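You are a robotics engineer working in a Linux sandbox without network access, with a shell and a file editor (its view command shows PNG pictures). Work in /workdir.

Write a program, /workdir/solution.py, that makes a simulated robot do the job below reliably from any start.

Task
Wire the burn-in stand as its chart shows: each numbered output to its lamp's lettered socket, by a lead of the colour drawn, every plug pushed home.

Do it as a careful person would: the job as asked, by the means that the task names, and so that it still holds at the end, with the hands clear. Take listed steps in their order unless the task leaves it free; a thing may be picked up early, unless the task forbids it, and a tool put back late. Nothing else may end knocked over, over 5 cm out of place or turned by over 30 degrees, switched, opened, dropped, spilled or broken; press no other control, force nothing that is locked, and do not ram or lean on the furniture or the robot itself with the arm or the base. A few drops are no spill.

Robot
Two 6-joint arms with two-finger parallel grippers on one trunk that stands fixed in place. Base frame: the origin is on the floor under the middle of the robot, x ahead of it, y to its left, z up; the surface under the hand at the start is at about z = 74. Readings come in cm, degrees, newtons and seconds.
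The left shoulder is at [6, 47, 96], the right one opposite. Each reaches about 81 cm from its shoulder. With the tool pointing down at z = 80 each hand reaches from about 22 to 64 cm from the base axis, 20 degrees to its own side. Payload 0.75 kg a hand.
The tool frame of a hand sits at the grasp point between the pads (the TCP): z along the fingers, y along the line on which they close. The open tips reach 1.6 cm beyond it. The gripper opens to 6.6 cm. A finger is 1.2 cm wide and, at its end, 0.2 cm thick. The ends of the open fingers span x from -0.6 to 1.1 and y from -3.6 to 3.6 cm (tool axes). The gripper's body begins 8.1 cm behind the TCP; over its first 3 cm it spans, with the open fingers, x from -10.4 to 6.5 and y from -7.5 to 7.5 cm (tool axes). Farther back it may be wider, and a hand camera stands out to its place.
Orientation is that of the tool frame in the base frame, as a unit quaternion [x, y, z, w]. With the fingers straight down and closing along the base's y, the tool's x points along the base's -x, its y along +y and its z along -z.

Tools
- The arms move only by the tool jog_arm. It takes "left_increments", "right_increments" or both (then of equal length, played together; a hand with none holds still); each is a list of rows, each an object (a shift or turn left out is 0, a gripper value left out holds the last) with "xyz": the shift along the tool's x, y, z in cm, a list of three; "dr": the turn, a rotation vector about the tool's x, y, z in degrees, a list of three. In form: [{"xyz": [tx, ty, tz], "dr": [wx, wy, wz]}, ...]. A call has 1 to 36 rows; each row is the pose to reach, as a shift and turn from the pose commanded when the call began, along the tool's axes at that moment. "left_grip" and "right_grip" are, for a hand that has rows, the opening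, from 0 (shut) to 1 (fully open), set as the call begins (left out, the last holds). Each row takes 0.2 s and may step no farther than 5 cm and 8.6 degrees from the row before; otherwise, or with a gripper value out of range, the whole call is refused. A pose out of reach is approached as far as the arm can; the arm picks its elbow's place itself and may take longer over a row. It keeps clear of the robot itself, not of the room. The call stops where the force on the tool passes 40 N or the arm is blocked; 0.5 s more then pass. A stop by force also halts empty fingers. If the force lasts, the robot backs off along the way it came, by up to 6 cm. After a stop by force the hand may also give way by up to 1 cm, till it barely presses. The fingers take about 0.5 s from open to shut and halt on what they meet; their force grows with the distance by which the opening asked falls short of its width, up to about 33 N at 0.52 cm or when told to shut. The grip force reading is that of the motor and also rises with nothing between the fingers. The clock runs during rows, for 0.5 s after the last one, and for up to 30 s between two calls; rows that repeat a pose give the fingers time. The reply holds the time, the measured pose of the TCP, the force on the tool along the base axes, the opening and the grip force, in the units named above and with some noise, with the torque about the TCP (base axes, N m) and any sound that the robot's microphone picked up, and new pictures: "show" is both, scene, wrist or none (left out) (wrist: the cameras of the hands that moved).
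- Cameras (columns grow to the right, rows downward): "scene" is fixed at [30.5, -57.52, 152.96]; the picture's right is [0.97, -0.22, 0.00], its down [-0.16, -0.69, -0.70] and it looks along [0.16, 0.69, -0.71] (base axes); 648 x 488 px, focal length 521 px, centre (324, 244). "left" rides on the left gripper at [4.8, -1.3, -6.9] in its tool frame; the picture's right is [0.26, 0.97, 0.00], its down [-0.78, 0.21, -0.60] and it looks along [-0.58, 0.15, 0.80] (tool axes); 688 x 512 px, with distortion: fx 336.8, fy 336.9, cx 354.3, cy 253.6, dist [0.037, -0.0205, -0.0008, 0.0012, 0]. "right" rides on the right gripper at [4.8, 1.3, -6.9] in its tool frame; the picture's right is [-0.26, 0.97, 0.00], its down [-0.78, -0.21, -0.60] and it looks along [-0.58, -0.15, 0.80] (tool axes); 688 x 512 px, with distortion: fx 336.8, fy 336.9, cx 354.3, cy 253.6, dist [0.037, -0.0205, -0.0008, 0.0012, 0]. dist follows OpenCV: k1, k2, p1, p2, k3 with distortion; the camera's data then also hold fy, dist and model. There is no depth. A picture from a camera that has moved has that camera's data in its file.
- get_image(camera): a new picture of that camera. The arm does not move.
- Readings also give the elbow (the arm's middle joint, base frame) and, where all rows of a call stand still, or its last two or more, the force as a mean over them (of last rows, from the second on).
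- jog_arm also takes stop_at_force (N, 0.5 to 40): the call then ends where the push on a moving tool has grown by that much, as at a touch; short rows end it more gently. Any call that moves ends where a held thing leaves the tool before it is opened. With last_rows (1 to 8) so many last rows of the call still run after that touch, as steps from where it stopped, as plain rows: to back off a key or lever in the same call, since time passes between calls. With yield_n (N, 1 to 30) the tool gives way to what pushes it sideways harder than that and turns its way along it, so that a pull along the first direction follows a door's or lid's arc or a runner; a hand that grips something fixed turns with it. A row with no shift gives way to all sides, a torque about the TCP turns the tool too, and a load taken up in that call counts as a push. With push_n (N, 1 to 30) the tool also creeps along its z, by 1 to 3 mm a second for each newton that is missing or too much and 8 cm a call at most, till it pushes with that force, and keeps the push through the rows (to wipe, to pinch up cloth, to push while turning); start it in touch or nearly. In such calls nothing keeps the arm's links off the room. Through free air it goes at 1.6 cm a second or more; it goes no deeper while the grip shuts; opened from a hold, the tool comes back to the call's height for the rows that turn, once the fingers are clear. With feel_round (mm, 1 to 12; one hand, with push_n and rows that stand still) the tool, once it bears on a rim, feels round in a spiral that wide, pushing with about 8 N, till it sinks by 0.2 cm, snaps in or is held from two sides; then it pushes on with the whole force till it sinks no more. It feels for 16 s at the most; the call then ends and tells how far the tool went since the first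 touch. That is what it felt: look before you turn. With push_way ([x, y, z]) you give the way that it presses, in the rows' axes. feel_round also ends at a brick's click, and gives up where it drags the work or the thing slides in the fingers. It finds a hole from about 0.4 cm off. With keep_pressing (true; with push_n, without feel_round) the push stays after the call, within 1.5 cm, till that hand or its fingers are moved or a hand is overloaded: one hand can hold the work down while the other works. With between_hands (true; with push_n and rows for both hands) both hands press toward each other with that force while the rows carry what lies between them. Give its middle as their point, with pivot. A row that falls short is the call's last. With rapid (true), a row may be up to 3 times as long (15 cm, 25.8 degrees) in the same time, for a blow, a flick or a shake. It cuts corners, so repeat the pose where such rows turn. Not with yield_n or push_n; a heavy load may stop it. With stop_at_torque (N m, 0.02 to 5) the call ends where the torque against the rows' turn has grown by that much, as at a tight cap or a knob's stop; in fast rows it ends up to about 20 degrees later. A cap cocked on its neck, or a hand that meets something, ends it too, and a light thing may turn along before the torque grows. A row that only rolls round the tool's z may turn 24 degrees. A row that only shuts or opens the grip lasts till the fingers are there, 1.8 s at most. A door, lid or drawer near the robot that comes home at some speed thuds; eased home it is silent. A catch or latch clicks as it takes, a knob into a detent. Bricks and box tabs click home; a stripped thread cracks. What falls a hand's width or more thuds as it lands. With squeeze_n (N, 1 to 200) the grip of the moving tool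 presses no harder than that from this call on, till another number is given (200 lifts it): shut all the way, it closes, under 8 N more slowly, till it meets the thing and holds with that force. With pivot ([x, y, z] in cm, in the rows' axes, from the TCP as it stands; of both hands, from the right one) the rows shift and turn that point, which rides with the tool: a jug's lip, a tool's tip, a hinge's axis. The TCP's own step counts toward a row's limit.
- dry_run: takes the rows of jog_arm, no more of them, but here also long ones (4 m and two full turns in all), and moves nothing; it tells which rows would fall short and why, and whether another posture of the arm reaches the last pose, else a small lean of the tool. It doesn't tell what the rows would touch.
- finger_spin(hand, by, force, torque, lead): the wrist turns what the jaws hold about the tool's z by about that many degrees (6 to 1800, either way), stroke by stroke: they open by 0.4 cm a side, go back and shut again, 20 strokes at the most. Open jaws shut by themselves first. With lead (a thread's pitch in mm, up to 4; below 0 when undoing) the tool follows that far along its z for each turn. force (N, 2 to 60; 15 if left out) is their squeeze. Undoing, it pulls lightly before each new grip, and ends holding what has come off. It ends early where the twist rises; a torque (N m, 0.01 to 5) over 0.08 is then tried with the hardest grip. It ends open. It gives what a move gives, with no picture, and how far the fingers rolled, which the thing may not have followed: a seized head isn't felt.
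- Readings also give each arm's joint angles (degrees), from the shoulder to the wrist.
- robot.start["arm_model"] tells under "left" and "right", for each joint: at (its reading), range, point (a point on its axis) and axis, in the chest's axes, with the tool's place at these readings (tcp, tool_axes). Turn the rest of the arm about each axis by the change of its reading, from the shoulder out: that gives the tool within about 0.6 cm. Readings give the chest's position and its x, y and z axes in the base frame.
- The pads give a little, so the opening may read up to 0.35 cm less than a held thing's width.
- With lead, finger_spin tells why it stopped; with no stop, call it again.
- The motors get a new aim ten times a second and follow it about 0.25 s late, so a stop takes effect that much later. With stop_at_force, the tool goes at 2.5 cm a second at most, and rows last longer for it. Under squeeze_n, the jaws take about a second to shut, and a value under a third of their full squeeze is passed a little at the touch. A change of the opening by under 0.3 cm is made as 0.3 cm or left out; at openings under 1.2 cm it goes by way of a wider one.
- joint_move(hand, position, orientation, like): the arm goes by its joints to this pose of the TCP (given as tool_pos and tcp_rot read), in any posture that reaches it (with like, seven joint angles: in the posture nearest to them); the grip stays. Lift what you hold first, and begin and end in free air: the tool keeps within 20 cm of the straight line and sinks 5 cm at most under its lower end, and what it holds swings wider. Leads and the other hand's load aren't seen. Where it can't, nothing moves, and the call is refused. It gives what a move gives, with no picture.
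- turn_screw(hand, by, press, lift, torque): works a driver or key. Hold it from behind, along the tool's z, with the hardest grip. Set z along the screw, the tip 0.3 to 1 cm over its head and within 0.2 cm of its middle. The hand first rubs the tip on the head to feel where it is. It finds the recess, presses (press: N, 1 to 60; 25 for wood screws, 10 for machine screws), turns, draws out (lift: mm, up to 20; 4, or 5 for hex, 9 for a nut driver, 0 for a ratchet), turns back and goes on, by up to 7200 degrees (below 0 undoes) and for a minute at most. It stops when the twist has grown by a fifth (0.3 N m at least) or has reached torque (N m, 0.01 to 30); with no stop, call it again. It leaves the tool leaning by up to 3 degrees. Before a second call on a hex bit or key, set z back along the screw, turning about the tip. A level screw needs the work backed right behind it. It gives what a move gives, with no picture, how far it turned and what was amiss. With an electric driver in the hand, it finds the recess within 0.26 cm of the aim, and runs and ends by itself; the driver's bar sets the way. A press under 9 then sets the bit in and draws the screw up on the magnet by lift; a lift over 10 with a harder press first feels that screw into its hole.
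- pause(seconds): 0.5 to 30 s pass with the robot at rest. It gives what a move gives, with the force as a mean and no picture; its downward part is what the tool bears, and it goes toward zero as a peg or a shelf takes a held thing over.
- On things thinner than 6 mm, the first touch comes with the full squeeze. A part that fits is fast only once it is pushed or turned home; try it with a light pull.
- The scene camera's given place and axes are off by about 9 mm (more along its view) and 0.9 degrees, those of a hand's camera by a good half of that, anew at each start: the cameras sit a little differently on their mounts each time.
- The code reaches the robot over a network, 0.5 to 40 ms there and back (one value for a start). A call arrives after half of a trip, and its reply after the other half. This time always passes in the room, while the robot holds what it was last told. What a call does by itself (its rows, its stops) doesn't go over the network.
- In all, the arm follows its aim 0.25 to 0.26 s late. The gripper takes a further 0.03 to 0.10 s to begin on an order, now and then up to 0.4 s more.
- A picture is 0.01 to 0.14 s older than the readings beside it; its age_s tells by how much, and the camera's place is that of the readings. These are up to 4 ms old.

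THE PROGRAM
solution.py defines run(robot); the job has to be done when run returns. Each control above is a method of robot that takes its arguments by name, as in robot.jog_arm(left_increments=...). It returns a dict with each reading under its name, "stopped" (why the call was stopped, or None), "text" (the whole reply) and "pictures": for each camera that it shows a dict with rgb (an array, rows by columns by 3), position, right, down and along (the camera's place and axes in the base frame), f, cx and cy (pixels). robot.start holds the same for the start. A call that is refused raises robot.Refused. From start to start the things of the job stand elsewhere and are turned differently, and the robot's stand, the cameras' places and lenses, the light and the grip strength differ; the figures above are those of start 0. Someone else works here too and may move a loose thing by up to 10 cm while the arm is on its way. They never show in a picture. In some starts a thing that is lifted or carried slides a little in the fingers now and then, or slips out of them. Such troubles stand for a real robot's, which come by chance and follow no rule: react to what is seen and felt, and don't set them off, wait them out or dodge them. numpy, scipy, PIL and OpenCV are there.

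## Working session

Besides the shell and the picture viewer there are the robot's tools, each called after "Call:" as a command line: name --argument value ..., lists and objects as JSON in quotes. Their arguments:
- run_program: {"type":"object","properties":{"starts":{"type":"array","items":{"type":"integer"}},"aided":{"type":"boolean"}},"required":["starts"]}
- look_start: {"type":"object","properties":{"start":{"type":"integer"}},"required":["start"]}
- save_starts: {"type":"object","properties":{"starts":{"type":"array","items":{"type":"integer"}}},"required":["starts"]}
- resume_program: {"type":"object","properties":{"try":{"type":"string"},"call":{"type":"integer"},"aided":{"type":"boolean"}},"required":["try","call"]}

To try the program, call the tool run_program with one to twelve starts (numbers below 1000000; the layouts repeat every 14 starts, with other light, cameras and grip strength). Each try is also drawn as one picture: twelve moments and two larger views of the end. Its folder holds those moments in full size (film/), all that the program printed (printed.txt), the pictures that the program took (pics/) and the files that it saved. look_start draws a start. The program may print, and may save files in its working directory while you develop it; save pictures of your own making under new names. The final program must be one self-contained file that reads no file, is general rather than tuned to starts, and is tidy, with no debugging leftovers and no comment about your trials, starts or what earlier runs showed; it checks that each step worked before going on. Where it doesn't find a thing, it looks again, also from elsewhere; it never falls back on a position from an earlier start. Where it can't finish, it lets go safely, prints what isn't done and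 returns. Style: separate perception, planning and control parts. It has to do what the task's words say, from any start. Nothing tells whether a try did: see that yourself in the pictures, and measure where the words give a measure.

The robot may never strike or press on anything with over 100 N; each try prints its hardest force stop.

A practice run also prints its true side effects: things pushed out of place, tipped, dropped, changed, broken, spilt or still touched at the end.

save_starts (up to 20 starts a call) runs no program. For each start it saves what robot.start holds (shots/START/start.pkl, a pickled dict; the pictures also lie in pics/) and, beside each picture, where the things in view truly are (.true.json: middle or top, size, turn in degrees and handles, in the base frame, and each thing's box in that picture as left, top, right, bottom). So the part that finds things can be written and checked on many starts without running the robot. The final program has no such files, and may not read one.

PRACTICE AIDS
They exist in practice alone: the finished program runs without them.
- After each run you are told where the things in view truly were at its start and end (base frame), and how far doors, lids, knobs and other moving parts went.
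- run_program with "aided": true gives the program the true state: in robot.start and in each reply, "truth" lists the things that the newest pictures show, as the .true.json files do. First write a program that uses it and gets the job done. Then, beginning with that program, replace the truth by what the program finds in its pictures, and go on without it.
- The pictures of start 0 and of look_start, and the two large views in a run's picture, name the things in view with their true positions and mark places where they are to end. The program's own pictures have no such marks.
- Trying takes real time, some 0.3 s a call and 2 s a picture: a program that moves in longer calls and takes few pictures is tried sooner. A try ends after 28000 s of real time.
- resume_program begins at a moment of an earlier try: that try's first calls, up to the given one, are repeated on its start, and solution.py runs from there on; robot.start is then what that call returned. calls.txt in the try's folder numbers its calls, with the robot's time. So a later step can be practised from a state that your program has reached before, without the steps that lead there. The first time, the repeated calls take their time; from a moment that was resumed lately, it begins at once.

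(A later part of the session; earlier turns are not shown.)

```bash
cd /workdir && wc src/*.py && cat src/a_geom.py src/b_calib.py
```

```text
  216  1085  8474 src/a_geom.py
  259  1446 12746 src/b_calib.py
  357  2496 18526 src/c_leads.py
  369  2679 19546 src/d_plan.py
   27    92  1247 src/dev.py
  183   970  9204 src/e_arm.py
  328  1948 17597 src/f_job.py
 1739 10716 87340 total
"""Wires the burn-in stand as its chart shows.

Units are cm, degrees and newtons; poses are 4 x 4 matrices in the base frame.
The file has five parts: geometry, perception, planning, control and the job.
"""
import itertools
from collections import Counter
from contextlib import suppress

import cv2
import numpy as np
from scipy import ndimage
from scipy.optimize import least_squares, linear_sum_assignment
from scipy.spatial.transform import Rotation

SIDES = {"left": 1, "right": -1}

# The stand, in its own frame: x into the sockets, y to the left, z up, origin amid the outputs.
COLUMNS = 8
COLUMN_PITCH = 9.0
ROW_STEP = np.array([6.0, 0.0, 5.8])
OUTPUT_HEIGHT = 3.0
SOCKET_BORE = 0.7
STAND_HALF_WIDTH = 38.5
FACE_ABOVE_SOCKET = 3.2
# Steps of the stand's side profile: from this x on, it is this high.
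STAND_PROFILE = ((0.0, 2.8), (6.0, 9.0), (9.8, 17.0), (20.0, 45.0))

# The chart: a point amid its lower part, its backward tilt, and where its lines start, bend and end.
CHART_ORIGIN = np.array([21.3, 0.0, 22.0])
CHART_TILT = 20.0
CHART_PITCH = 6.72
CHART_HEIGHTS = (2.4, 3.5, 10.7, 11.9)

# A plug, in its own frame: origin amid the square body, x toward the pin, z up.
COLOURS = ("red", "yellow")
BODY_HALF = np.array([1.3, 0.65, 0.65])
BODY_BEVEL = 0.2
PIN_TIP = 2.3
BOOT_END = -2.3
CORD_LENGTH = 29.6
CORD_RADIUS = 0.22

# Corners of a finger's end in the tool frame, y counted from the inner face.
FINGER_CORNERS = np.array([[0.92, -0.03, 1.6], [-0.13, -0.03, 1.6]])
FINGER_EDGE = np.array([[-0.13, 0, 1.6], [-3.3, 0, -5]])
FULL_OPENING = 6.6
GRIPPED_WIDTH = 1.19
# Outermost points of the rest of the hand, mirrored in y: finger roots, camera, rail and bracket.
HAND_POINTS = np.array([(x, side * y, z) for side in (-1, 1) for x, y, z in (
    (-3.3, 3, -5), (3, 3, -5), (5.7, 2.4, -7), (6.6, 2.4, -8.1), (-4, 7.5, -8.1), (3, 7.5, -8.1), (-11, 3, -9.5), (-12, 3, -11.8))])


# ---------------------------------------------------------------- geometry

def unit(v):
    v = np.asarray(v, float)
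    return v / np.linalg.norm(v, axis=-1, keepdims=True)


def turn(rotvec):
    """Rotation matrix of a rotation vector in degrees."""
    return cv2.Rodrigues(np.radians(np.asarray(rotvec, float)))[0]


def rotvec(matrix):
    return Rotation.from_matrix(matrix[:3, :3]).as_rotvec(degrees=True)


def pose(rotation=np.eye(3), position=(0, 0, 0)):
    frame = np.eye(4)
    frame[:3, :3], frame[:3, 3] = rotation, position
    return frame


def inverse(frame):
    return pose(frame[:3, :3].T, -frame[:3, :3].T @ frame[:3, 3])


def apply(frame, points):
    return np.asarray(points, float) @ frame[:3, :3].T + frame[:3, 3]


def shifted(frame, shift):
    return pose(frame[:3, :3], frame[:3, 3] + shift)


def difference(target, frame):
    """Shift and turn (base axes) that take frame to target."""
    return np.r_[target[:3, 3] - frame[:3, 3], rotvec(target[:3, :3] @ frame[:3, :3].T)]


def moved(frame, step):
    return pose(turn(step[3:]) @ frame[:3, :3], frame[:3, 3] + step[:3])


def orthonormal(matrix):
    u, _, vt = np.linalg.svd(matrix)
    return u @ vt


def wrap(angle):
    return (angle + 180.0) % 360.0 - 180.0


def heading_of(direction):
    return np.degrees(np.arctan2(direction[1], direction[0]))


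def hand_rotation(heading, lean):
    """Fingers down, then leaned forward by lean and turned to the heading."""
    return turn([0, 0, heading]) @ turn([0, -lean, 0]) @ np.diag([-1.0, 1.0, -1.0])


def plug_rotation(heading, pitch=0.0):
    return turn([0, 0, heading]) @ turn([0, -pitch, 0])


def socket_point(row, column):
    """Mouth of a socket in the stand's frame; row 0 holds the outputs, row 1 the lamps' sockets."""
    return row * ROW_STEP + np.array([0.0, ((COLUMNS - 1) / 2 - column) * COLUMN_PITCH, 0.0])


class Chain:
    """Forward and inverse kinematics of one arm."""

    def __init__(self, model, chest):
        self.used = [j for j, axis in enumerate(model["axis"]) if np.any(axis)]
        self.at = np.array(model["at"], float)[self.used]
        self.limits = np.array(model["range"], float)[self.used]
        self.axes = unit(np.array(model["axis"])[self.used]) @ chest[:3, :3].T
        self.points = apply(chest, np.array(model["point"])[self.used])
        self.tool = chest @ pose(orthonormal(np.array(model["tool_axes"]).T), model["tcp"])

    def forward(self, angles):
        """The tool's pose, and each joint's axis and a point on it."""
        rotation, shift = np.eye(3), np.zeros(3)
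        axes, points = np.empty((6, 3)), np.empty((6, 3))
        for j in range(6):
            axes[j], points[j] = rotation @ self.axes[j], rotation @ self.points[j] + shift
            rotation = rotation @ turn(self.axes[j] * (angles[j] - self.at[j]))
            shift = points[j] - rotation @ self.points[j]
        return pose(rotation, shift) @ self.tool, axes, points

    def jacobian(self, angles):
        tool, axes, points = self.forward(angles)
        return tool, np.vstack([np.radians(np.cross(axes, tool[:3, 3] - points)).T, axes.T])

    def solve(self, target, seed):
        """Joint angles near seed that reach the target, or None."""
        angles = np.array(seed, float)
        for _ in range(25):
            tool, jacobian = self.jacobian(angles)
            error = difference(target, tool)
            if np.abs(error).max() < 2e-3:
                return angles
            step = np.linalg.solve(jacobian.T @ jacobian + 1e-6 * np.eye(6), jacobian.T @ error)
            angles += step * min(1.0, 20.0 / np.abs(step).max())
        return None

    def posture(self, target):
        """The posture that reaches the target with the elbow up and the wrist bent forward, or None."""
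        wrist = apply(target @ inverse(self.tool), self.points[4])
        if np.linalg.norm(wrist - self.points[1]) > np.linalg.norm(np.diff(self.points[[1, 2, 4]], axis=0), axis=1).sum():
            return None
        for bend in (60, -40):
            angles = self.solve(target, [heading_of(wrist - self.points[0]) * self.axes[0, 2], 20, 80, 0, bend, 0])
            if angles is not None and wrap(angles[4]) < 0:
                angles = self.solve(target, angles * [1, 1, 1, 1, -1, 1] + [0, 0, 0, 180, 0, 180])
            if angles is not None and self.margin(wrap(angles)) > 7:
                return wrap(angles)
        return None

    def margin(self, angles):
        """Degrees left to the nearest joint limit."""
        return min((angles - self.limits[:, 0]).min(), (self.limits[:, 1] - angles).min())


class Camera:
    """One picture with its lens and its pose (x right, y down, z along)."""

    def __init__(self, picture):
        self.rgb = np.asarray(picture["rgb"])
        self.matrix = np.array([[picture["f"], 0, picture["cx"]],
                                [0, picture.get("fy", picture["f"]), picture["cy"]], [0, 0, 1.0]])
        self.distortion = np.array(picture.get("dist", np.zeros(5)), float)
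        axes = np.column_stack([picture["right"], picture["down"], picture["along"]])
        self.read_pose = pose(orthonormal(axes), picture["position"])
        self.pose = self.read_pose

    def pixels(self, local):
        """Pixels of points in the camera's frame; points out of the lens's field give NaN."""
        depth = np.where(local[..., 2] > 0.5, local[..., 2], np.nan)
        x, y = local[..., 0] / depth, local[..., 1] / depth
        k1, k2, p1, p2, k3 = self.distortion
        r2 = x * x + y * y
        gain = np.where(r2 < 2.4, 1 + r2 * (k1 + r2 * (k2 + r2 * k3)), np.nan)
        u = x * gain + 2 * p1 * x * y + p2 * (r2 + 2 * x * x)
        v = y * gain + p1 * (r2 + 2 * y * y) + 2 * p2 * x * y
        return np.stack([u * self.matrix[0, 0] + self.matrix[0, 2],
                         v * self.matrix[1, 1] + self.matrix[1, 2]], -1)

    def project(self, points):
        return self.pixels(apply(inverse(self.pose), points))

    def local_rays(self, pixels):
        flat = cv2.undistortPoints(np.array(pixels, float).reshape(-1, 1, 2), self.matrix, self.distortion)
        return np.column_stack([flat[:, 0], np.ones(len(flat))])

    def rays(self, pixels):
        return self.local_rays(pixels) @ self.pose[:3, :3].T

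    def sample(self, image, points, outside=0):
        """Values of an image of this camera at a grid of points in space."""
        at = np.nan_to_num(self.project(points), nan=-9.0).astype(np.float32)
        return cv2.remap(image, at[..., 0], at[..., 1], cv2.INTER_LINEAR, borderValue=outside)


# ---------------------------------------------------------------- perception: stand and calibration

def find_dots(rgb):
    """Dark round spots on a light ground: rows of column, row and half-length in pixels."""
    grey = rgb.astype(np.float32).mean(2)
    disc = cv2.getStructuringElement(cv2.MORPH_ELLIPSE, (33, 33))
    ground = cv2.morphologyEx(cv2.GaussianBlur(grey, (0, 0), 0.7), cv2.MORPH_CLOSE, disc)
    dark = (grey < 0.62 * ground) & (ground > 45)
    count, labels, stats, _ = cv2.connectedComponentsWithStats(dark.astype(np.uint8))
    dots = []
    for label in range(1, count):
        x, y, w, h, area = stats[label]
        inside = min(x, y) >= 3 and x + w + 3 <= grey.shape[1] and y + h + 3 <= grey.shape[0]
        if area < 5 or max(w, h) > 40 or not inside:
            continue
        window = np.s_[y - 2:y + h + 2, x - 2:x + w + 2]
        spot = labels[window] == label
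        spread = np.linalg.eigvalsh(np.cov(np.nonzero(spot), bias=True) + np.eye(2) / 12)
        if area < 0.95 * 4 * np.pi * np.sqrt(spread.prod()) or spread[1] > 5 * spread[0]:
            continue
        weight = np.clip(0.85 - grey[window] / ground[window], 0, 1) * ndimage.binary_dilation(spot, np.ones((3, 3)))
        row, column = ndimage.center_of_mass(weight)
        dots.append((x - 2 + column, y - 2 + row, 2 * np.sqrt(spread[1])))
    return np.array(dots).reshape(-1, 3)


def match_dots(camera, dots, points, slack):
    """Pairs points with dots, for a camera whose aim may be off by slack degrees.

    Returns the indices of the points, their pixels and the camera pose that fits them, or None.
    """
    if len(dots) < 3:
        return None
    local = apply(inverse(camera.pose), points)
    expected, seen = unit(local), unit(camera.local_rays(dots[:, :2]))
    bore = 2 * dots[None, :, 2] * local[:, 2:] / camera.matrix[0, 0]
    near = expected @ seen.T > np.cos(np.radians(slack))
    pairs = np.argwhere(near & (np.abs(bore / SOCKET_BORE - 1.1) < 0.4))
    best_score, best = 0.0, []
    for (i, j), (k, m) in itertools.combinations(pairs, 2):
        if i == k or j == m:
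            continue
        a, b = expected[[i, k]], seen[[j, m]]
        aim = orthonormal(b.T @ a + np.outer(np.cross(*b), np.cross(*a)))
        if np.linalg.norm(rotvec(aim)) > slack:
            continue
        miss = np.degrees(np.linalg.norm(expected[pairs[:, 0]] @ aim.T - seen[pairs[:, 1]], axis=1))
        chosen = {pairs[n, 0]: n for n in np.argsort(-miss) if miss[n] < 1.5}
        score = sum(2 - miss[n] for n in chosen.values())
        if score > best_score:
            best_score, best = score, [pairs[n] for n in chosen.values()]
    while len(best) >= 3:
        index, pixels = [i for i, _ in best], dots[[j for _, j in best], :2]

        def residuals(step):
            error = camera.pixels(apply(inverse(moved(camera.pose, step)), points[index])) - pixels
            return np.r_[np.nan_to_num(error.ravel(), nan=99) / 0.08, step[:3] / (0.25 * slack), step[3:] / (0.5 * slack)]

        fit = least_squares(residuals, np.zeros(6), method="lm")
        error = 0.08 * np.linalg.norm(fit.fun[:-6].reshape(-1, 2), axis=1)
        if error.max() < 0.3 and np.abs(fit.fun[-6:]).max() < 2.5:
            return index, pixels, moved(camera.pose, fit.x)
        best.pop(int(error.argmax()))
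    return None


def finger_edge(grey, start, end, outward, reach):
    """The straight edge of a dark finger near the line start-end, as a line in homogeneous pixels."""
    normal = unit([start[1] - end[1], end[0] - start[0]])
    normal = normal * np.sign(normal @ outward)
    offsets = np.arange(-reach, reach + 0.1, 0.25)
    along = np.linspace(0.15, 0.85, 24)[:, None] * (end - start) + start
    grid = along[:, None] + offsets[None, :, None] * normal
    profile = ndimage.map_coordinates(grey, [grid[..., 1], grid[..., 0]], order=1, mode="nearest")
    slope = np.clip(ndimage.gaussian_filter1d(profile, 3, axis=1, order=1), 0, None)
    found = along + offsets[slope.argmax(1), None] * normal
    dx, dy, x, y = cv2.fitLine(found.astype(np.float32), cv2.DIST_L1, 0, 0.01, 0.01).ravel()
    return np.array([-dy, dx, dy * x - dx * y])


def find_finger_corners(cameras, mount, opening):
    """Pixels of the end corners of both open fingers, from pictures with changing backgrounds."""
    grey = np.max([camera.rgb for camera in cameras], 0).astype(np.float32).mean(2)
    camera = cameras[0]
    outlines = []
    for sign in (-1, 1):
        near, far = (FINGER_CORNERS + [0, opening / 2, 0]) * [1, sign, 1]
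        outline = np.array([near + [0.8, sign * 1.0, -3.0], near, far, far + [-0.6, 0, -3.0]])
        outlines.append(camera.pixels(apply(inverse(mount), outline)))
    found = []
    for outline in outlines:
        inner = outline.mean(0)
        normals = []
        for a, b in zip(outline, outline[1:]):
            normal = unit([a[1] - b[1], b[0] - a[0]])
            normals.append(normal * np.sign(normal @ (a - inner)))
        spots = np.concatenate([a + np.linspace(0.1, 0.9, 8)[:, None] * (b - a) for a, b in zip(outline, outline[1:])])
        across = np.repeat(normals, 8, axis=0)
        shifts = np.mgrid[-45:46:1.5, -45:46:1.5].reshape(2, -1).T
        sides = [ndimage.map_coordinates(grey, np.moveaxis((spots + side * across)[None] + shifts[:, None], -1, 0)[::-1],
                                         order=1, mode="nearest") for side in (3, -3)]
        outline = outline + shifts[np.mean(np.log(sides[0] + 5) - np.log(sides[1] + 5), 1).argmax()]
        lines = [finger_edge(grey, a, b, normal, 9) for a, b, normal in zip(outline, outline[1:], normals)]
        for first, second in zip(lines, lines[1:]):
            corner = np.cross(first, second)
            found.append(corner[:2] / corner[2])
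    return np.array(found)


class Calibration:
    """The stand's place and each arm's joint and camera offsets, fitted to all sightings of sockets."""

    ARM_SPREAD = np.r_[1.0, 1.0, 1.0, 3.0, 3.0, 5.0, [0.4] * 3, [0.5] * 3, [0.1] * 3]

    def __init__(self):
        self.place = None
        self.errors = {side: np.zeros(15) for side in SIDES}
        self.sightings = {side: [] for side in SIDES}
        self.fingers = {}
        self.middle = 0.0

    @staticmethod
    def stand_pose(place):
        return pose(turn([0, 0, place[3]]), place[:3])

    @property
    def stand(self):
        return self.stand_pose(self.place)

    @property
    def table(self):
        return self.place[2] - OUTPUT_HEIGHT

    def socket(self, row, column):
        return apply(self.stand, socket_point(row, column))

    def offsets(self, side):
        return self.errors[side][:6]

    @staticmethod
    def true_poses(errors, axes, points, read_poses):
        """True camera poses for a stack of readings."""
        frames = read_poses @ pose(turn(errors[9:12]), errors[6:9])
        for j in reversed(range(6)):
            joint = np.tile(np.eye(4), (len(frames), 1, 1))
            joint[:, :3, :3] = Rotation.from_rotvec(axes[:, j] * errors[j], degrees=True).as_matrix()
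            joint[:, :3, 3] = points[:, j] - np.einsum("nij,nj->ni", joint[:, :3, :3], points[:, j])
            frames = joint @ frames
        return frames

    def aim(self, view):
        """Sets the pose of a hand's picture to the best estimate."""
        view.pose = self.true_poses(self.errors[view.side], view.axes[None], view.points[None], view.read_pose[None])[0]

    def mount(self, view):
        """The true pose of a hand's camera in the tool frame."""
        return self.true_mount(self.errors[view.side], view)

    @staticmethod
    def true_mount(errors, view):
        return shifted(view.read_mount @ pose(turn(errors[9:12]), errors[6:9]), -errors[12:])

    def finger_shift(self, side):
        """Where the fingers' frame lies in the tool frame of the arm's model."""
        return pose(position=self.errors[side][12:])

    def search(self, view, table):
        """First guess of the stand's place, up to whole columns; True if the socket rows were seen."""
        dots = find_dots(view.rgb)
        lattice = np.array([socket_point(row, column) for row in (0, 1) for column in range(-6, COLUMNS + 6)])
        best = None
        for x, y in itertools.product(np.arange(44.0, 62.0, 3.0), np.arange(0.0, COLUMN_PITCH, 3.0)):
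            place = np.array([x, y, table + OUTPUT_HEIGHT, 0.0])
            match = match_dots(view, dots, lattice + place[:3], 12.0)
            if match is None or min(np.bincount(np.array(match[0]) * 2 // len(lattice), minlength=2)) < 2:
                continue
            step = difference(match[2], view.pose)
            rank = (len(match[0]), -np.linalg.norm(step[:3]))
            if best is None or rank > best[0]:
                best = rank, place - np.r_[step[:2], 0, 0]
        if best is not None and best[0][0] >= 5:
            self.place = best[1]
        return self.place is not None

    def add(self, view, slack, spare_columns=0):
        """Takes in the sockets that a picture shows; returns how many."""
        self.aim(view)
        names = [(row, column) for row in (0, 1) for column in range(-spare_columns, COLUMNS + spare_columns)]
        points = np.array([socket_point(*name) for name in names])
        match = match_dots(view, find_dots(view.rgb), apply(self.stand, points), slack)
        if match is None or (slack > 3 and len(match[0]) < 4):
            return 0
        self.sightings[view.side].append((view, np.array(names)[match[0]], match[1]))
        return len(match[0])

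    def columns_seen(self):
        return sorted({int(column) for side in SIDES for _, names, _ in self.sightings[side] for _, column in names})

    def renumber(self, first):
        """Makes the given column the stand's first."""
        self.place[:3] = apply(self.stand, [0, -first * COLUMN_PITCH, 0])
        for side in SIDES:
            for _, names, _ in self.sightings[side]:
                names[:, 1] -= first

    def solve(self):
        data = {}
        for side, sightings in self.sightings.items():
            if sightings:
                views = [view for view, _, _ in sightings]
                data[side] = (views[0], np.array([v.axes for v in views]), np.array([v.points for v in views]),
                              np.array([v.read_pose for v in views]),
                              np.concatenate([[n] * len(s[1]) for n, s in enumerate(sightings)]),
                              np.array([socket_point(*name) for s in sightings for name in s[1]]),
                              np.concatenate([s[2] for s in sightings]))
        start = np.concatenate([self.place] + [self.errors[side] for side in SIDES])

        def residuals(values):
            parts = [(values[:4] - start[:4]) / 5.0]
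            for side, errors in zip(SIDES, values[4:].reshape(2, 15)):
                parts.append(errors / self.ARM_SPREAD)
                if side not in data:
                    continue
                lens, axes, points, read_poses, which, sockets, pixels = data[side]
                frames = self.true_poses(errors, axes, points, read_poses)[which]
                offsets = apply(self.stand_pose(values[:4]), sockets) - frames[:, :3, 3]
                parts.append((lens.pixels(np.einsum("nij,ni->nj", frames[:, :3, :3], offsets)) - pixels).ravel() / 0.6)
                if side in self.fingers:
                    view, corners, seen = self.fingers[side]
                    mount = self.true_mount(errors, view)
                    parts.append((view.pixels(apply(inverse(mount), corners)) - seen).ravel() / 0.8)
            return np.nan_to_num(np.concatenate(parts), nan=99.0)

        fit = least_squares(residuals, start, loss="soft_l1", f_scale=2.0, max_nfev=30)
        self.place = fit.x[:4]
        self.errors = dict(zip(SIDES, fit.x[4:].reshape(2, 15)))
        return fit

    def add_fingers(self, views, opening):
        corners = np.concatenate([(FINGER_CORNERS + [0, opening / 2, 0]) * [1, sign, 1] for sign in (-1, 1)])
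        self.fingers[views[0].side] = views[0], corners, find_finger_corners(views, views[0].read_mount, opening)


class HandView(Camera):
    """A picture of a hand's camera, with the arm's posture when it was taken."""

    def __init__(self, reply, side, chain):
        super().__init__(reply["pictures"][side])
        self.side = side
        self.opening = reply[side + "_width"]
        _, self.axes, self.points = chain.forward(np.array(reply[side + "_joint angles"])[chain.used])
        self.read_mount = inverse(read_tool(reply, side)) @ self.read_pose
        self.maps = colour_maps(self.rgb)


def read_tool(reply, side):
    return pose(Rotation.from_quat(reply[side + "_tcp_rot"]).as_matrix(), reply[side + "_tool_pos"])
```

```bash
cd /workdir && cat src/c_leads.py
```

```text
# ---------------------------------------------------------------- perception: plugs and cords

# A cord that is traced at a lower cost than this is beyond doubt.
SURE = 12.0


def ramp(value, low, high):
    return np.clip((value - low) / (high - low), 0, 1).astype(np.float32)


def colour_maps(rgb):
    """Four maps from 0 to 1: red, yellow, black, and clear (not hidden by a gripper)."""
    red, green, blue = np.moveaxis(cv2.GaussianBlur(rgb.astype(np.float32), (0, 0), 0.6), 2, 0)
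    total = red + green + blue + 10
    redness, yellowness = (red - green) / total, (green - blue) / total
    warm = ramp(redness + yellowness, 0.16, 0.34)
    yellow = ramp(yellowness - 0.45 * redness, 0.03, 0.09)
    black = ramp(cv2.GaussianBlur(redness, (0, 0), 1.0), -0.10, -0.05) * (1 - warm) * ramp(total, 260, 190)
    hidden = cv2.morphologyEx((black > 0.5).astype(np.uint8), cv2.MORPH_OPEN, np.ones((9, 9), np.uint8))
    clear = np.maximum(1 - cv2.dilate(hidden, np.ones((3, 3), np.uint8)), warm > 0.9)
    return np.dstack([warm * (1 - yellow), warm * yellow, black, clear]).astype(np.float32)


def evidence(views, points):
    """How well the pictures bear out red, yellow and black at points in space, and how many pictures see each."""
    flat = np.reshape(points, (-1, 3))
    grid = np.resize(flat, (-(-len(flat) // 1000), 1000, 3))
    hits, seen = np.zeros((2, len(flat), 3))
    for view in views:
        values = view.sample(view.maps, grid).reshape(-1, 4)[:len(flat)]
        hits += values[:, :3]
        seen[:, :2] += values[:, 3:] * (1 - 0.7 * values[:, 1::-1])
        seen[:, 2] += np.maximum(values[:, 2], values[:, 3])
    share = np.clip((hits + 0.05) / (seen + 0.15), 0, 1)
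    return share.reshape(np.shape(points)), seen[:, :2].max(1).reshape(np.shape(points)[:-1])


class Plug:
    """A plug as it was seen. A seated one has a socket and a line of the chart; the cord runs from it to its mate."""

    def __init__(self, colour, frame, quality=1.0, socket=None, line=None):
        self.colour, self.frame, self.quality, self.socket, self.line = colour, frame, quality, socket, line
        self.mate, self.cord, self.doubt = None, None, np.inf
        self.covered, self.trapped = 0, False

    @property
    def centre(self):
        return self.frame[:3, 3]

    @property
    def heading(self):
        return heading_of(self.frame[:3, 0])

    @property
    def tail(self):
        return apply(self.frame, [BOOT_END, 0, 0])


def cone(near, far):
    """Rim points of a cone along a plug's axis, between two pairs of x and radius."""
    angles = np.radians(np.arange(0, 360, 30))
    return np.array([(x, radius * np.cos(a), radius * np.sin(a)) for x, radius in (near, far) for a in angles])


BODY_CORE = np.array(list(itertools.product((-1, 1), repeat=3))) * (BODY_HALF - BODY_BEVEL)
BOOT = cone((-BODY_HALF[0], 0.45), (BOOT_END, 0.31))
CORD_START = cone((BOOT_END, 0.33), (BOOT_END - 1.5, 0.6))


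def outline_distance(view, frame, shape, pixels):
    """Signed distance of pixels from the outline of a convex shape, in cm at the shape."""
    outline = view.project(apply(frame, shape))
    if np.isnan(outline).any():
        return np.full(len(pixels), 9.0)
    outline = outline[cv2.convexHull(outline.astype(np.float32), returnPoints=False).ravel()]
    edges = np.roll(outline, -1, 0) - outline
    ways = unit(edges)
    normals = ways[:, ::-1] * [1, -1]
    beyond = pixels @ normals.T - (outline * normals).sum(1)
    along = pixels @ ways.T - (outline * ways).sum(1)
    past = along - np.clip(along, 0, (edges * ways).sum(1))
    distance = np.where(beyond.max(1) > 0, np.sqrt((beyond ** 2 + past ** 2).min(1)), beyond.max(1))
    return distance * apply(inverse(view.pose), frame[:3, 3])[2] / view.matrix[0, 0]


def body_distance(view, frame, pixels):
    """Signed distance of pixels from the part of a plug's body that its boot leaves in sight."""
    distance = outline_distance(view, frame, BODY_CORE, pixels) - BODY_BEVEL
    if apply(inverse(frame), view.pose[:3, 3])[0] < -BODY_HALF[0]:
        distance = np.maximum(distance, -outline_distance(view, frame, BOOT, pixels))
    return distance


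def body_samples(view, colour, frame, band):
    """Pixels on and around a plug's body, with their colour values and weights."""
    centre, depth = view.project(frame[:3, 3]), apply(inverse(view.pose), frame[:3, 3])[2]
    if np.isnan(centre).any() or depth < 4:
        return None
    scale = view.matrix[0, 0] / depth
    reach, stride = int((2.0 + band) * scale), max(1, int(0.07 * scale))
    pixels = np.mgrid[-reach:reach + 1:stride, -reach:reach + 1:stride].reshape(2, -1).T + centre.astype(int)
    pixels = pixels[((pixels >= 0) & (pixels < view.rgb.shape[1::-1])).all(1)]
    pixels = pixels[outline_distance(view, frame, BODY_CORE, pixels) < band]
    values = view.maps[pixels[:, 1], pixels[:, 0]]
    weights = values[:, 3] * (1 - 0.8 * values[:, 2])
    if weights.sum() < 30:
        return None
    weights[outline_distance(view, frame, BOOT, pixels) < 0.15] = 1
    weights *= (1 - values[:, 1 - colour]) * (outline_distance(view, frame, CORD_START, pixels) > 0)
    return view, pixels.astype(float), values[:, colour], weights * stride / scale


def fit_body(views, colour, frame, spread, bands=(0.8, 0.3)):
    """Fits a plug's body to its outlines. spread: how far it may shift and turn, along and about its own axes.

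    Returns the pose, how well the outlines match (0 to 1) and the area that was compared.
    """
    spread, step = np.asarray(spread, float), np.zeros(6)
    match = area = 0.0

    def placed(values):
        return frame @ pose(turn(values[3:] * spread[3:]), values[:3] * spread[:3])

    for band in bands:
        samples = [s for s in (body_samples(view, colour, placed(step), band) for view in views) if s is not None]
        if not samples:
            return frame, 0.0, 0.0
        seen, weights = (np.concatenate([s[n] for s in samples]) for n in (2, 3))

        def drawn(values):
            distance = np.concatenate([body_distance(s[0], placed(values), s[1]) for s in samples])
            return 0.5 - 0.5 * np.tanh(distance / (0.2 * band))

        def residuals(values):
            return np.r_[(drawn(values) - seen) * weights / 0.04, values]

        step = least_squares(residuals, step, xtol=1e-3, ftol=1e-3, max_nfev=15).x
        model = drawn(step)
        area = model @ weights ** 2
        match = np.minimum(model, seen) @ weights ** 2 / max(np.maximum(model, seen) @ weights ** 2, 1e-6)
    return placed(step), match, area


def plug_likeness(views, colour, frames):
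    """How much the pictures look like a plug at each pose: a body with a gap and then a cord behind it."""
    body = [(x, y, 0) for x in (-1, -0.5, 0, 0.5, 1) for y in (-0.4, 0, 0.4)]
    flanks = [(x, y, 0) for x in (-0.8, 0, 0.8) for y in (-1.15, 1.15)]
    ends = [(x, y, 0) for x in (-1.9, 1.9) for y in (-0.45, 0, 0.45)]
    cord = [(x, y, z) for x in (-2.7, -3.2) for y in (-0.25, 0, 0.25) for z in (-0.2, 0.2)]
    points = np.einsum("nij,mj->nmi", frames[:, :3, :3], body + flanks + ends + cord) + frames[:, None, :3, 3]
    share = evidence(views, points)[0][..., colour]
    body, flanks, ends, cord = np.split(share, np.cumsum([len(body), len(flanks), len(ends)]), axis=1)
    return body.mean(1) - 0.3 * flanks.mean(1) - 0.4 * ends.mean(1) - 0.3 * (1 - cord.reshape(-1, 2, 6).max(2).mean(1))


def find_plugs(views, low, high, known):
    """The plugs in a box of space whose floor is the table, besides the known ones."""
    levels = low[2] + np.array([0.7, 1.4, 2.2, 3.0, 3.8, 4.7, 5.6, 6.5, 7.6, 8.8])
    grid = np.stack(np.meshgrid(np.arange(low[0], high[0], 0.33), np.arange(low[1], high[1], 0.33), levels, indexing="ij"), -1)
    share, seen = evidence(views, grid)
    handicap = 0.01 * (grid[..., 2] - low[2]) + 0.3 * (seen < 1.5) * (grid[..., 2] > low[2] + 2)
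    tries = np.array([pose(plug_rotation(heading), [x, y, 0]) for heading in range(0, 360, 15)
                      for x in (-0.7, -0.35, 0, 0.35, 0.7) for y in (-0.7, -0.35, 0, 0.35, 0.7)])
    found = []
    for colour in range(len(COLOURS)):
        solid = ndimage.uniform_filter(share[..., colour], (3, 3, 1)) + 0.3 * ndimage.uniform_filter(share[..., colour], (7, 7, 1))
        solid -= handicap
        peaks = (solid > 0.88) & (solid == ndimage.maximum_filter(solid, (5, 5, 3)))
        for spot in grid[peaks][np.argsort(-solid[peaks])][:60]:
            if any(np.linalg.norm(spot - plug.centre) < 1.2 and plug.quality > 0.7 for plug in found + known):
                continue
            frames = pose(position=spot) @ tries
            likeness = plug_likeness(views, colour, frames)
            if likeness.max() < 0.55:
                continue
            aloft = spot[2] > low[2] + 1.6
            frame, match, area = fit_body(views, colour, frames[likeness.argmax()], [0.6, 0.6, 0.4, 5, 30 if aloft else 8, 15])
            quality = min(match, plug_likeness(views, colour, frame[None])[0])
            if quality > 0.55 and area > 1.5:
                found.append(Plug(colour, frame, quality))
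    plugs = list(known)
    for plug in sorted(found, key=lambda p: -p.quality):
        apart = all(np.linalg.norm(plug.centre - other.centre) > 1.2 for other in plugs)
        if apart and own_sightings(views, plug, plugs) >= (2 if plug.centre[2] > low[2] + 2 else 1):
            plugs.append(plug)
    return plugs[len(known):]


def own_sightings(views, plug, others):
    """In how many pictures a plug shows where none of the others does."""
    count = 0
    for view in views:
        pixel = view.project(plug.centre[None])
        if view.sample(view.maps, plug.centre[None, None])[0, 0, plug.colour] > 0.5:
            count += all(outline_distance(view, other.frame, BODY_CORE, pixel)[0] > 0 for other in others)
    return count


def trace_cord(views, plug, ends, table):
    """Follows a plug's cord by a beam search; gives for each of the other plugs the cost and the way to it."""
    stride, beam = 0.75, 250
    turns = np.radians([(a, b) for a in (-58, -38, -24, -11, 0, 11, 24, 38, 58) for b in (-28, -12, 0, 12, 28)]
                       + [(a, b) for a in (-30, 0, 30) for b in (-52, 52)])
    bend_cost = (turns ** 2).sum(1) * 1.5
    paths = np.array([[apply(plug.frame, [BOOT_END, y, z])] for y in (-0.2, 0, 0.2) for z in (-0.3, 0, 0.3)])
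    ways, costs = np.tile(-plug.frame[:3, 0], (len(paths), 1)), np.zeros(len(paths))
    best = [(np.inf, None)] * len(ends)
    for count in range(1, int((CORD_LENGTH + 3) / stride)):
        across = unit(np.cross([0.01, 0, 1], ways))
        new_ways = unit(ways[:, None] + np.tan(turns[:, :1]) * across[:, None] + np.tan(turns[:, 1:]) * np.cross(ways, across)[:, None])
        spots = paths[:, None, -1] + stride * new_ways
        height = spots[..., 2] - table
        new_costs = (costs[:, None] + bend_cost - np.log(0.1 + 0.9 * evidence(views, spots)[0][..., plug.colour])
                     + 0.01 * height + 5 * (height < -0.1)).ravel()
        spots, new_ways = spots.reshape(-1, 3), new_ways.reshape(-1, 3)
        order = np.argsort(new_costs)[:beam * 12]
        cells = np.round(np.column_stack([spots[order] / [0.35, 0.35, 0.5], new_ways[order] * 2.5])).astype(np.int64)
        kept = order[np.sort(np.unique(cells @ 1021 ** np.arange(6), return_index=True)[1])[:beam]]
        paths = np.concatenate([paths[kept // len(turns)], spots[kept, None]], 1)
        ways, costs = new_ways[kept], new_costs[kept]
        for n, end in enumerate(ends):
            gap = end.tail - paths[:, -1]
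            along = gap @ end.frame[:3, 0]
            aside = np.linalg.norm(gap - along[:, None] * end.frame[:3, 0], axis=1)
            total = (costs + (aside / 0.45) ** 2 + 4 * (1 - ways @ end.frame[:3, 0]) + 99 * ((along < 0) | (along > 2 * stride))
                     + ((count * stride + along - CORD_LENGTH) / 0.8) ** 2)
            if total.min() < best[n][0]:
                best[n] = total.min(), np.vstack([paths[total.argmin()], end.tail])
    return best


def pairings(items):
    """All ways to pair up some of the items."""
    if len(items) < 2:
        yield []
        return
    yield from pairings(items[1:])
    for n in range(1, len(items)):
        for rest in pairings(items[1:n] + items[n + 1:]):
            yield [(items[0], items[n])] + rest


def pair_plugs(views, plugs, table, counts):
    """Gives each plug the mate and the cord that best explain the pictures. counts: the plugs there are of each colour."""
    for colour, count in enumerate(counts):
        group = [plug for plug in plugs if plug.colour == colour][:count + 2]
        links = {pair: (np.inf, None) for pair in itertools.permutations(group, 2)}
        for plug in group:
            ends = [end for end in group if end is not plug]
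            if all(links[end, plug][0] > 10 for end in ends):
                links.update(zip([(plug, end) for end in ends], trace_cord(views, plug, ends, table)))
        worth = 150 if len(group) == count else 40
        gains = {(a, b): worth + 15 * (a.line is not None and a.line == b.line) - min(links[a, b][0], links[b, a][0]) for a, b in links}
        for a, b in max(pairings(group), key=lambda pairs: sum(sorted(gains[pair] for pair in pairs)[-count // 2:])):
            if links[b, a][0] < links[a, b][0]:
                a, b = b, a
            cord = centred_cord(views, colour, links[a, b][1])
            a.mate, b.mate, a.cord, b.cord = b, a, cord, cord[::-1]
            a.doubt = b.doubt = links[a, b][0]


def centred_cord(views, colour, cord):
    """A traced cord, with each point moved to the middle of what the pictures show there."""
    ways = unit(np.gradient(cord, axis=0))
    across = unit(np.cross([0.01, 0, 1], ways))
    steps = np.mgrid[-0.4:0.41:0.1, -0.7:0.71:0.1].reshape(2, -1).T
    offsets = steps[:, :1] * across[:, None] + steps[:, 1:] * np.cross(ways, across)[:, None]
    weights = evidence(views, cord[:, None] + offsets)[0][..., colour] ** 8 + 1e-9
    centres = cord + (weights[..., None] * offsets).sum(1) / weights.sum(1, keepdims=True)
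    return ndimage.gaussian_filter1d(centres, 0.8, axis=0, mode="nearest")


def lead_line(plug):
    """Points along a whole lead, from this plug's pin to its mate's."""
    return np.vstack([apply(plug.frame, [[PIN_TIP, 0, 0], [0, 0, 0]]), plug.cord, apply(plug.mate.frame, [[0, 0, 0], [PIN_TIP, 0, 0]])])


def times_covered(views, plug, other):
    """At how many places the other plug's lead lies over this plug's half of its own."""
    first, second = lead_line(plug)[:len(plug.cord) // 2 + 3], lead_line(other)
    a, b = np.diff(first, axis=0)[:, None], np.diff(second, axis=0)[None]
    gap = second[None, :-1] - first[:-1, None]

    def cross(u, v):
        return u[..., 0] * v[..., 1] - u[..., 1] * v[..., 0]

    shares = np.array([cross(gap, b), cross(gap, a)]) / (cross(a, b) + 1e-9)
    count = 0
    for i, j in np.argwhere(((shares >= 0) & (shares < 1)).all(0)):
        rise = second[max(j - 3, 0):j + 5, 2].mean() - first[max(i - 3, 0):i + 5, 2].mean()
        if plug.colour != other.colour and abs(rise) < 1.2:
            spot = first[i] + shares[0, i, j] * a[i, 0] + [0, 0, rise / 2]
            share = evidence(views, spot + np.outer([-0.2, 0, 0.2], [0, 0, 1]))[0].mean(0)
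            rise = share[other.colour] - share[plug.colour]
        count += rise > 0.1
    return count


def mark_covered(views, plugs):
    """Notes for each loose plug how many loose leads lie over it, and whether one that is plugged in does."""
    leads = [plug for n, plug in enumerate(plugs) if plug.mate in plugs[n:]]
    for plug in plugs:
        for lead in leads if plug.socket is None and plug.mate is not None else ():
            if lead not in (plug, plug.mate) and times_covered(views, plug, lead):
                if lead.socket is None and lead.mate.socket is None:
                    plug.covered += 1
                else:
                    plug.trapped = True


def is_home(views, colour, home):
    """Whether the pictures agree with a plug's being at this pose in its socket."""
    frame, match, area = fit_body(views, colour, home, [0.5, 0.15, 0.15, 20, 3, 3])
    return area < 2 or (match > 0.5 and abs((inverse(home) @ frame)[0, 3]) < 0.6)


def is_miswired(plug, plugs):
    """Whether the cord of a seated plug surely leads elsewhere than the chart allows."""
    partner = next((other for other in plugs if other.line == plug.line and other is not plug), None)
    return plug.doubt < SURE - 3 and plug.mate is not partner and (partner is not None or plug.mate.socket is not None)


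def read_chart(views, stand):
    """The chart's lines as (output, lamp, colour), or None if they can't all be made out."""
    heights = np.linspace(CHART_HEIGHTS[0], CHART_HEIGHTS[-1], 30)
    places = ((COLUMNS - 1) / 2 - np.arange(COLUMNS)) * CHART_PITCH
    lines = np.zeros((COLUMNS, COLUMNS, len(heights), 3))
    share = np.interp(heights, CHART_HEIGHTS, (0, 0, 1, 1))
    lines[..., 1], lines[..., 2] = places[:, None, None] * (1 - share) + places[None, :, None] * share, heights
    best = None
    for shift in itertools.product((-1, -0.5, 0, 0.5, 1), (-0.6, -0.3, 0, 0.3, 0.6), (-0.6, 0, 0.6)):
        chart = stand @ pose(turn([0, CHART_TILT, 0]), CHART_ORIGIN + shift)
        share, seen = evidence(views, apply(chart, lines))
        scores = (share[..., :2] * np.minimum(seen, 1)[..., None]).mean(2)
        outputs, lamps = linear_sum_assignment(-scores.max(2))
        drawn = scores[outputs, lamps]
        if best is None or drawn.max(1).sum() > best[0].max(1).sum():
            best = drawn, outputs, lamps
    drawn, outputs, lamps = best
    if drawn.max(1).min() < 0.6:
        return None
    return [(int(output), int(lamp), int(colour)) for output, lamp, colour in zip(outputs, lamps, drawn.argmax(1))]


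def socket_shift(view, stand, socket):
    """How far, along the stand's face, a picture shows a socket from where it is expected; None if it isn't seen."""
    dots = find_dots(view.rgb)
    if len(dots) == 0:
        return None
    mouth, rays = apply(stand, socket_point(*socket)), view.rays(dots[:, :2])
    depths = (mouth - view.pose[:3, 3]) @ stand[:3, 0] / (rays @ stand[:3, 0])
    shifts = view.pose[:3, 3] + depths[:, None] * rays - mouth
    bores = 2 * dots[:, 2] * depths / view.matrix[0, 0]
    misses = np.linalg.norm(shifts, axis=1) + 9 * (np.abs(bores / SOCKET_BORE - 1) > 0.3)
    return shifts[misses.argmin()] if misses.min() < 0.7 else None
```

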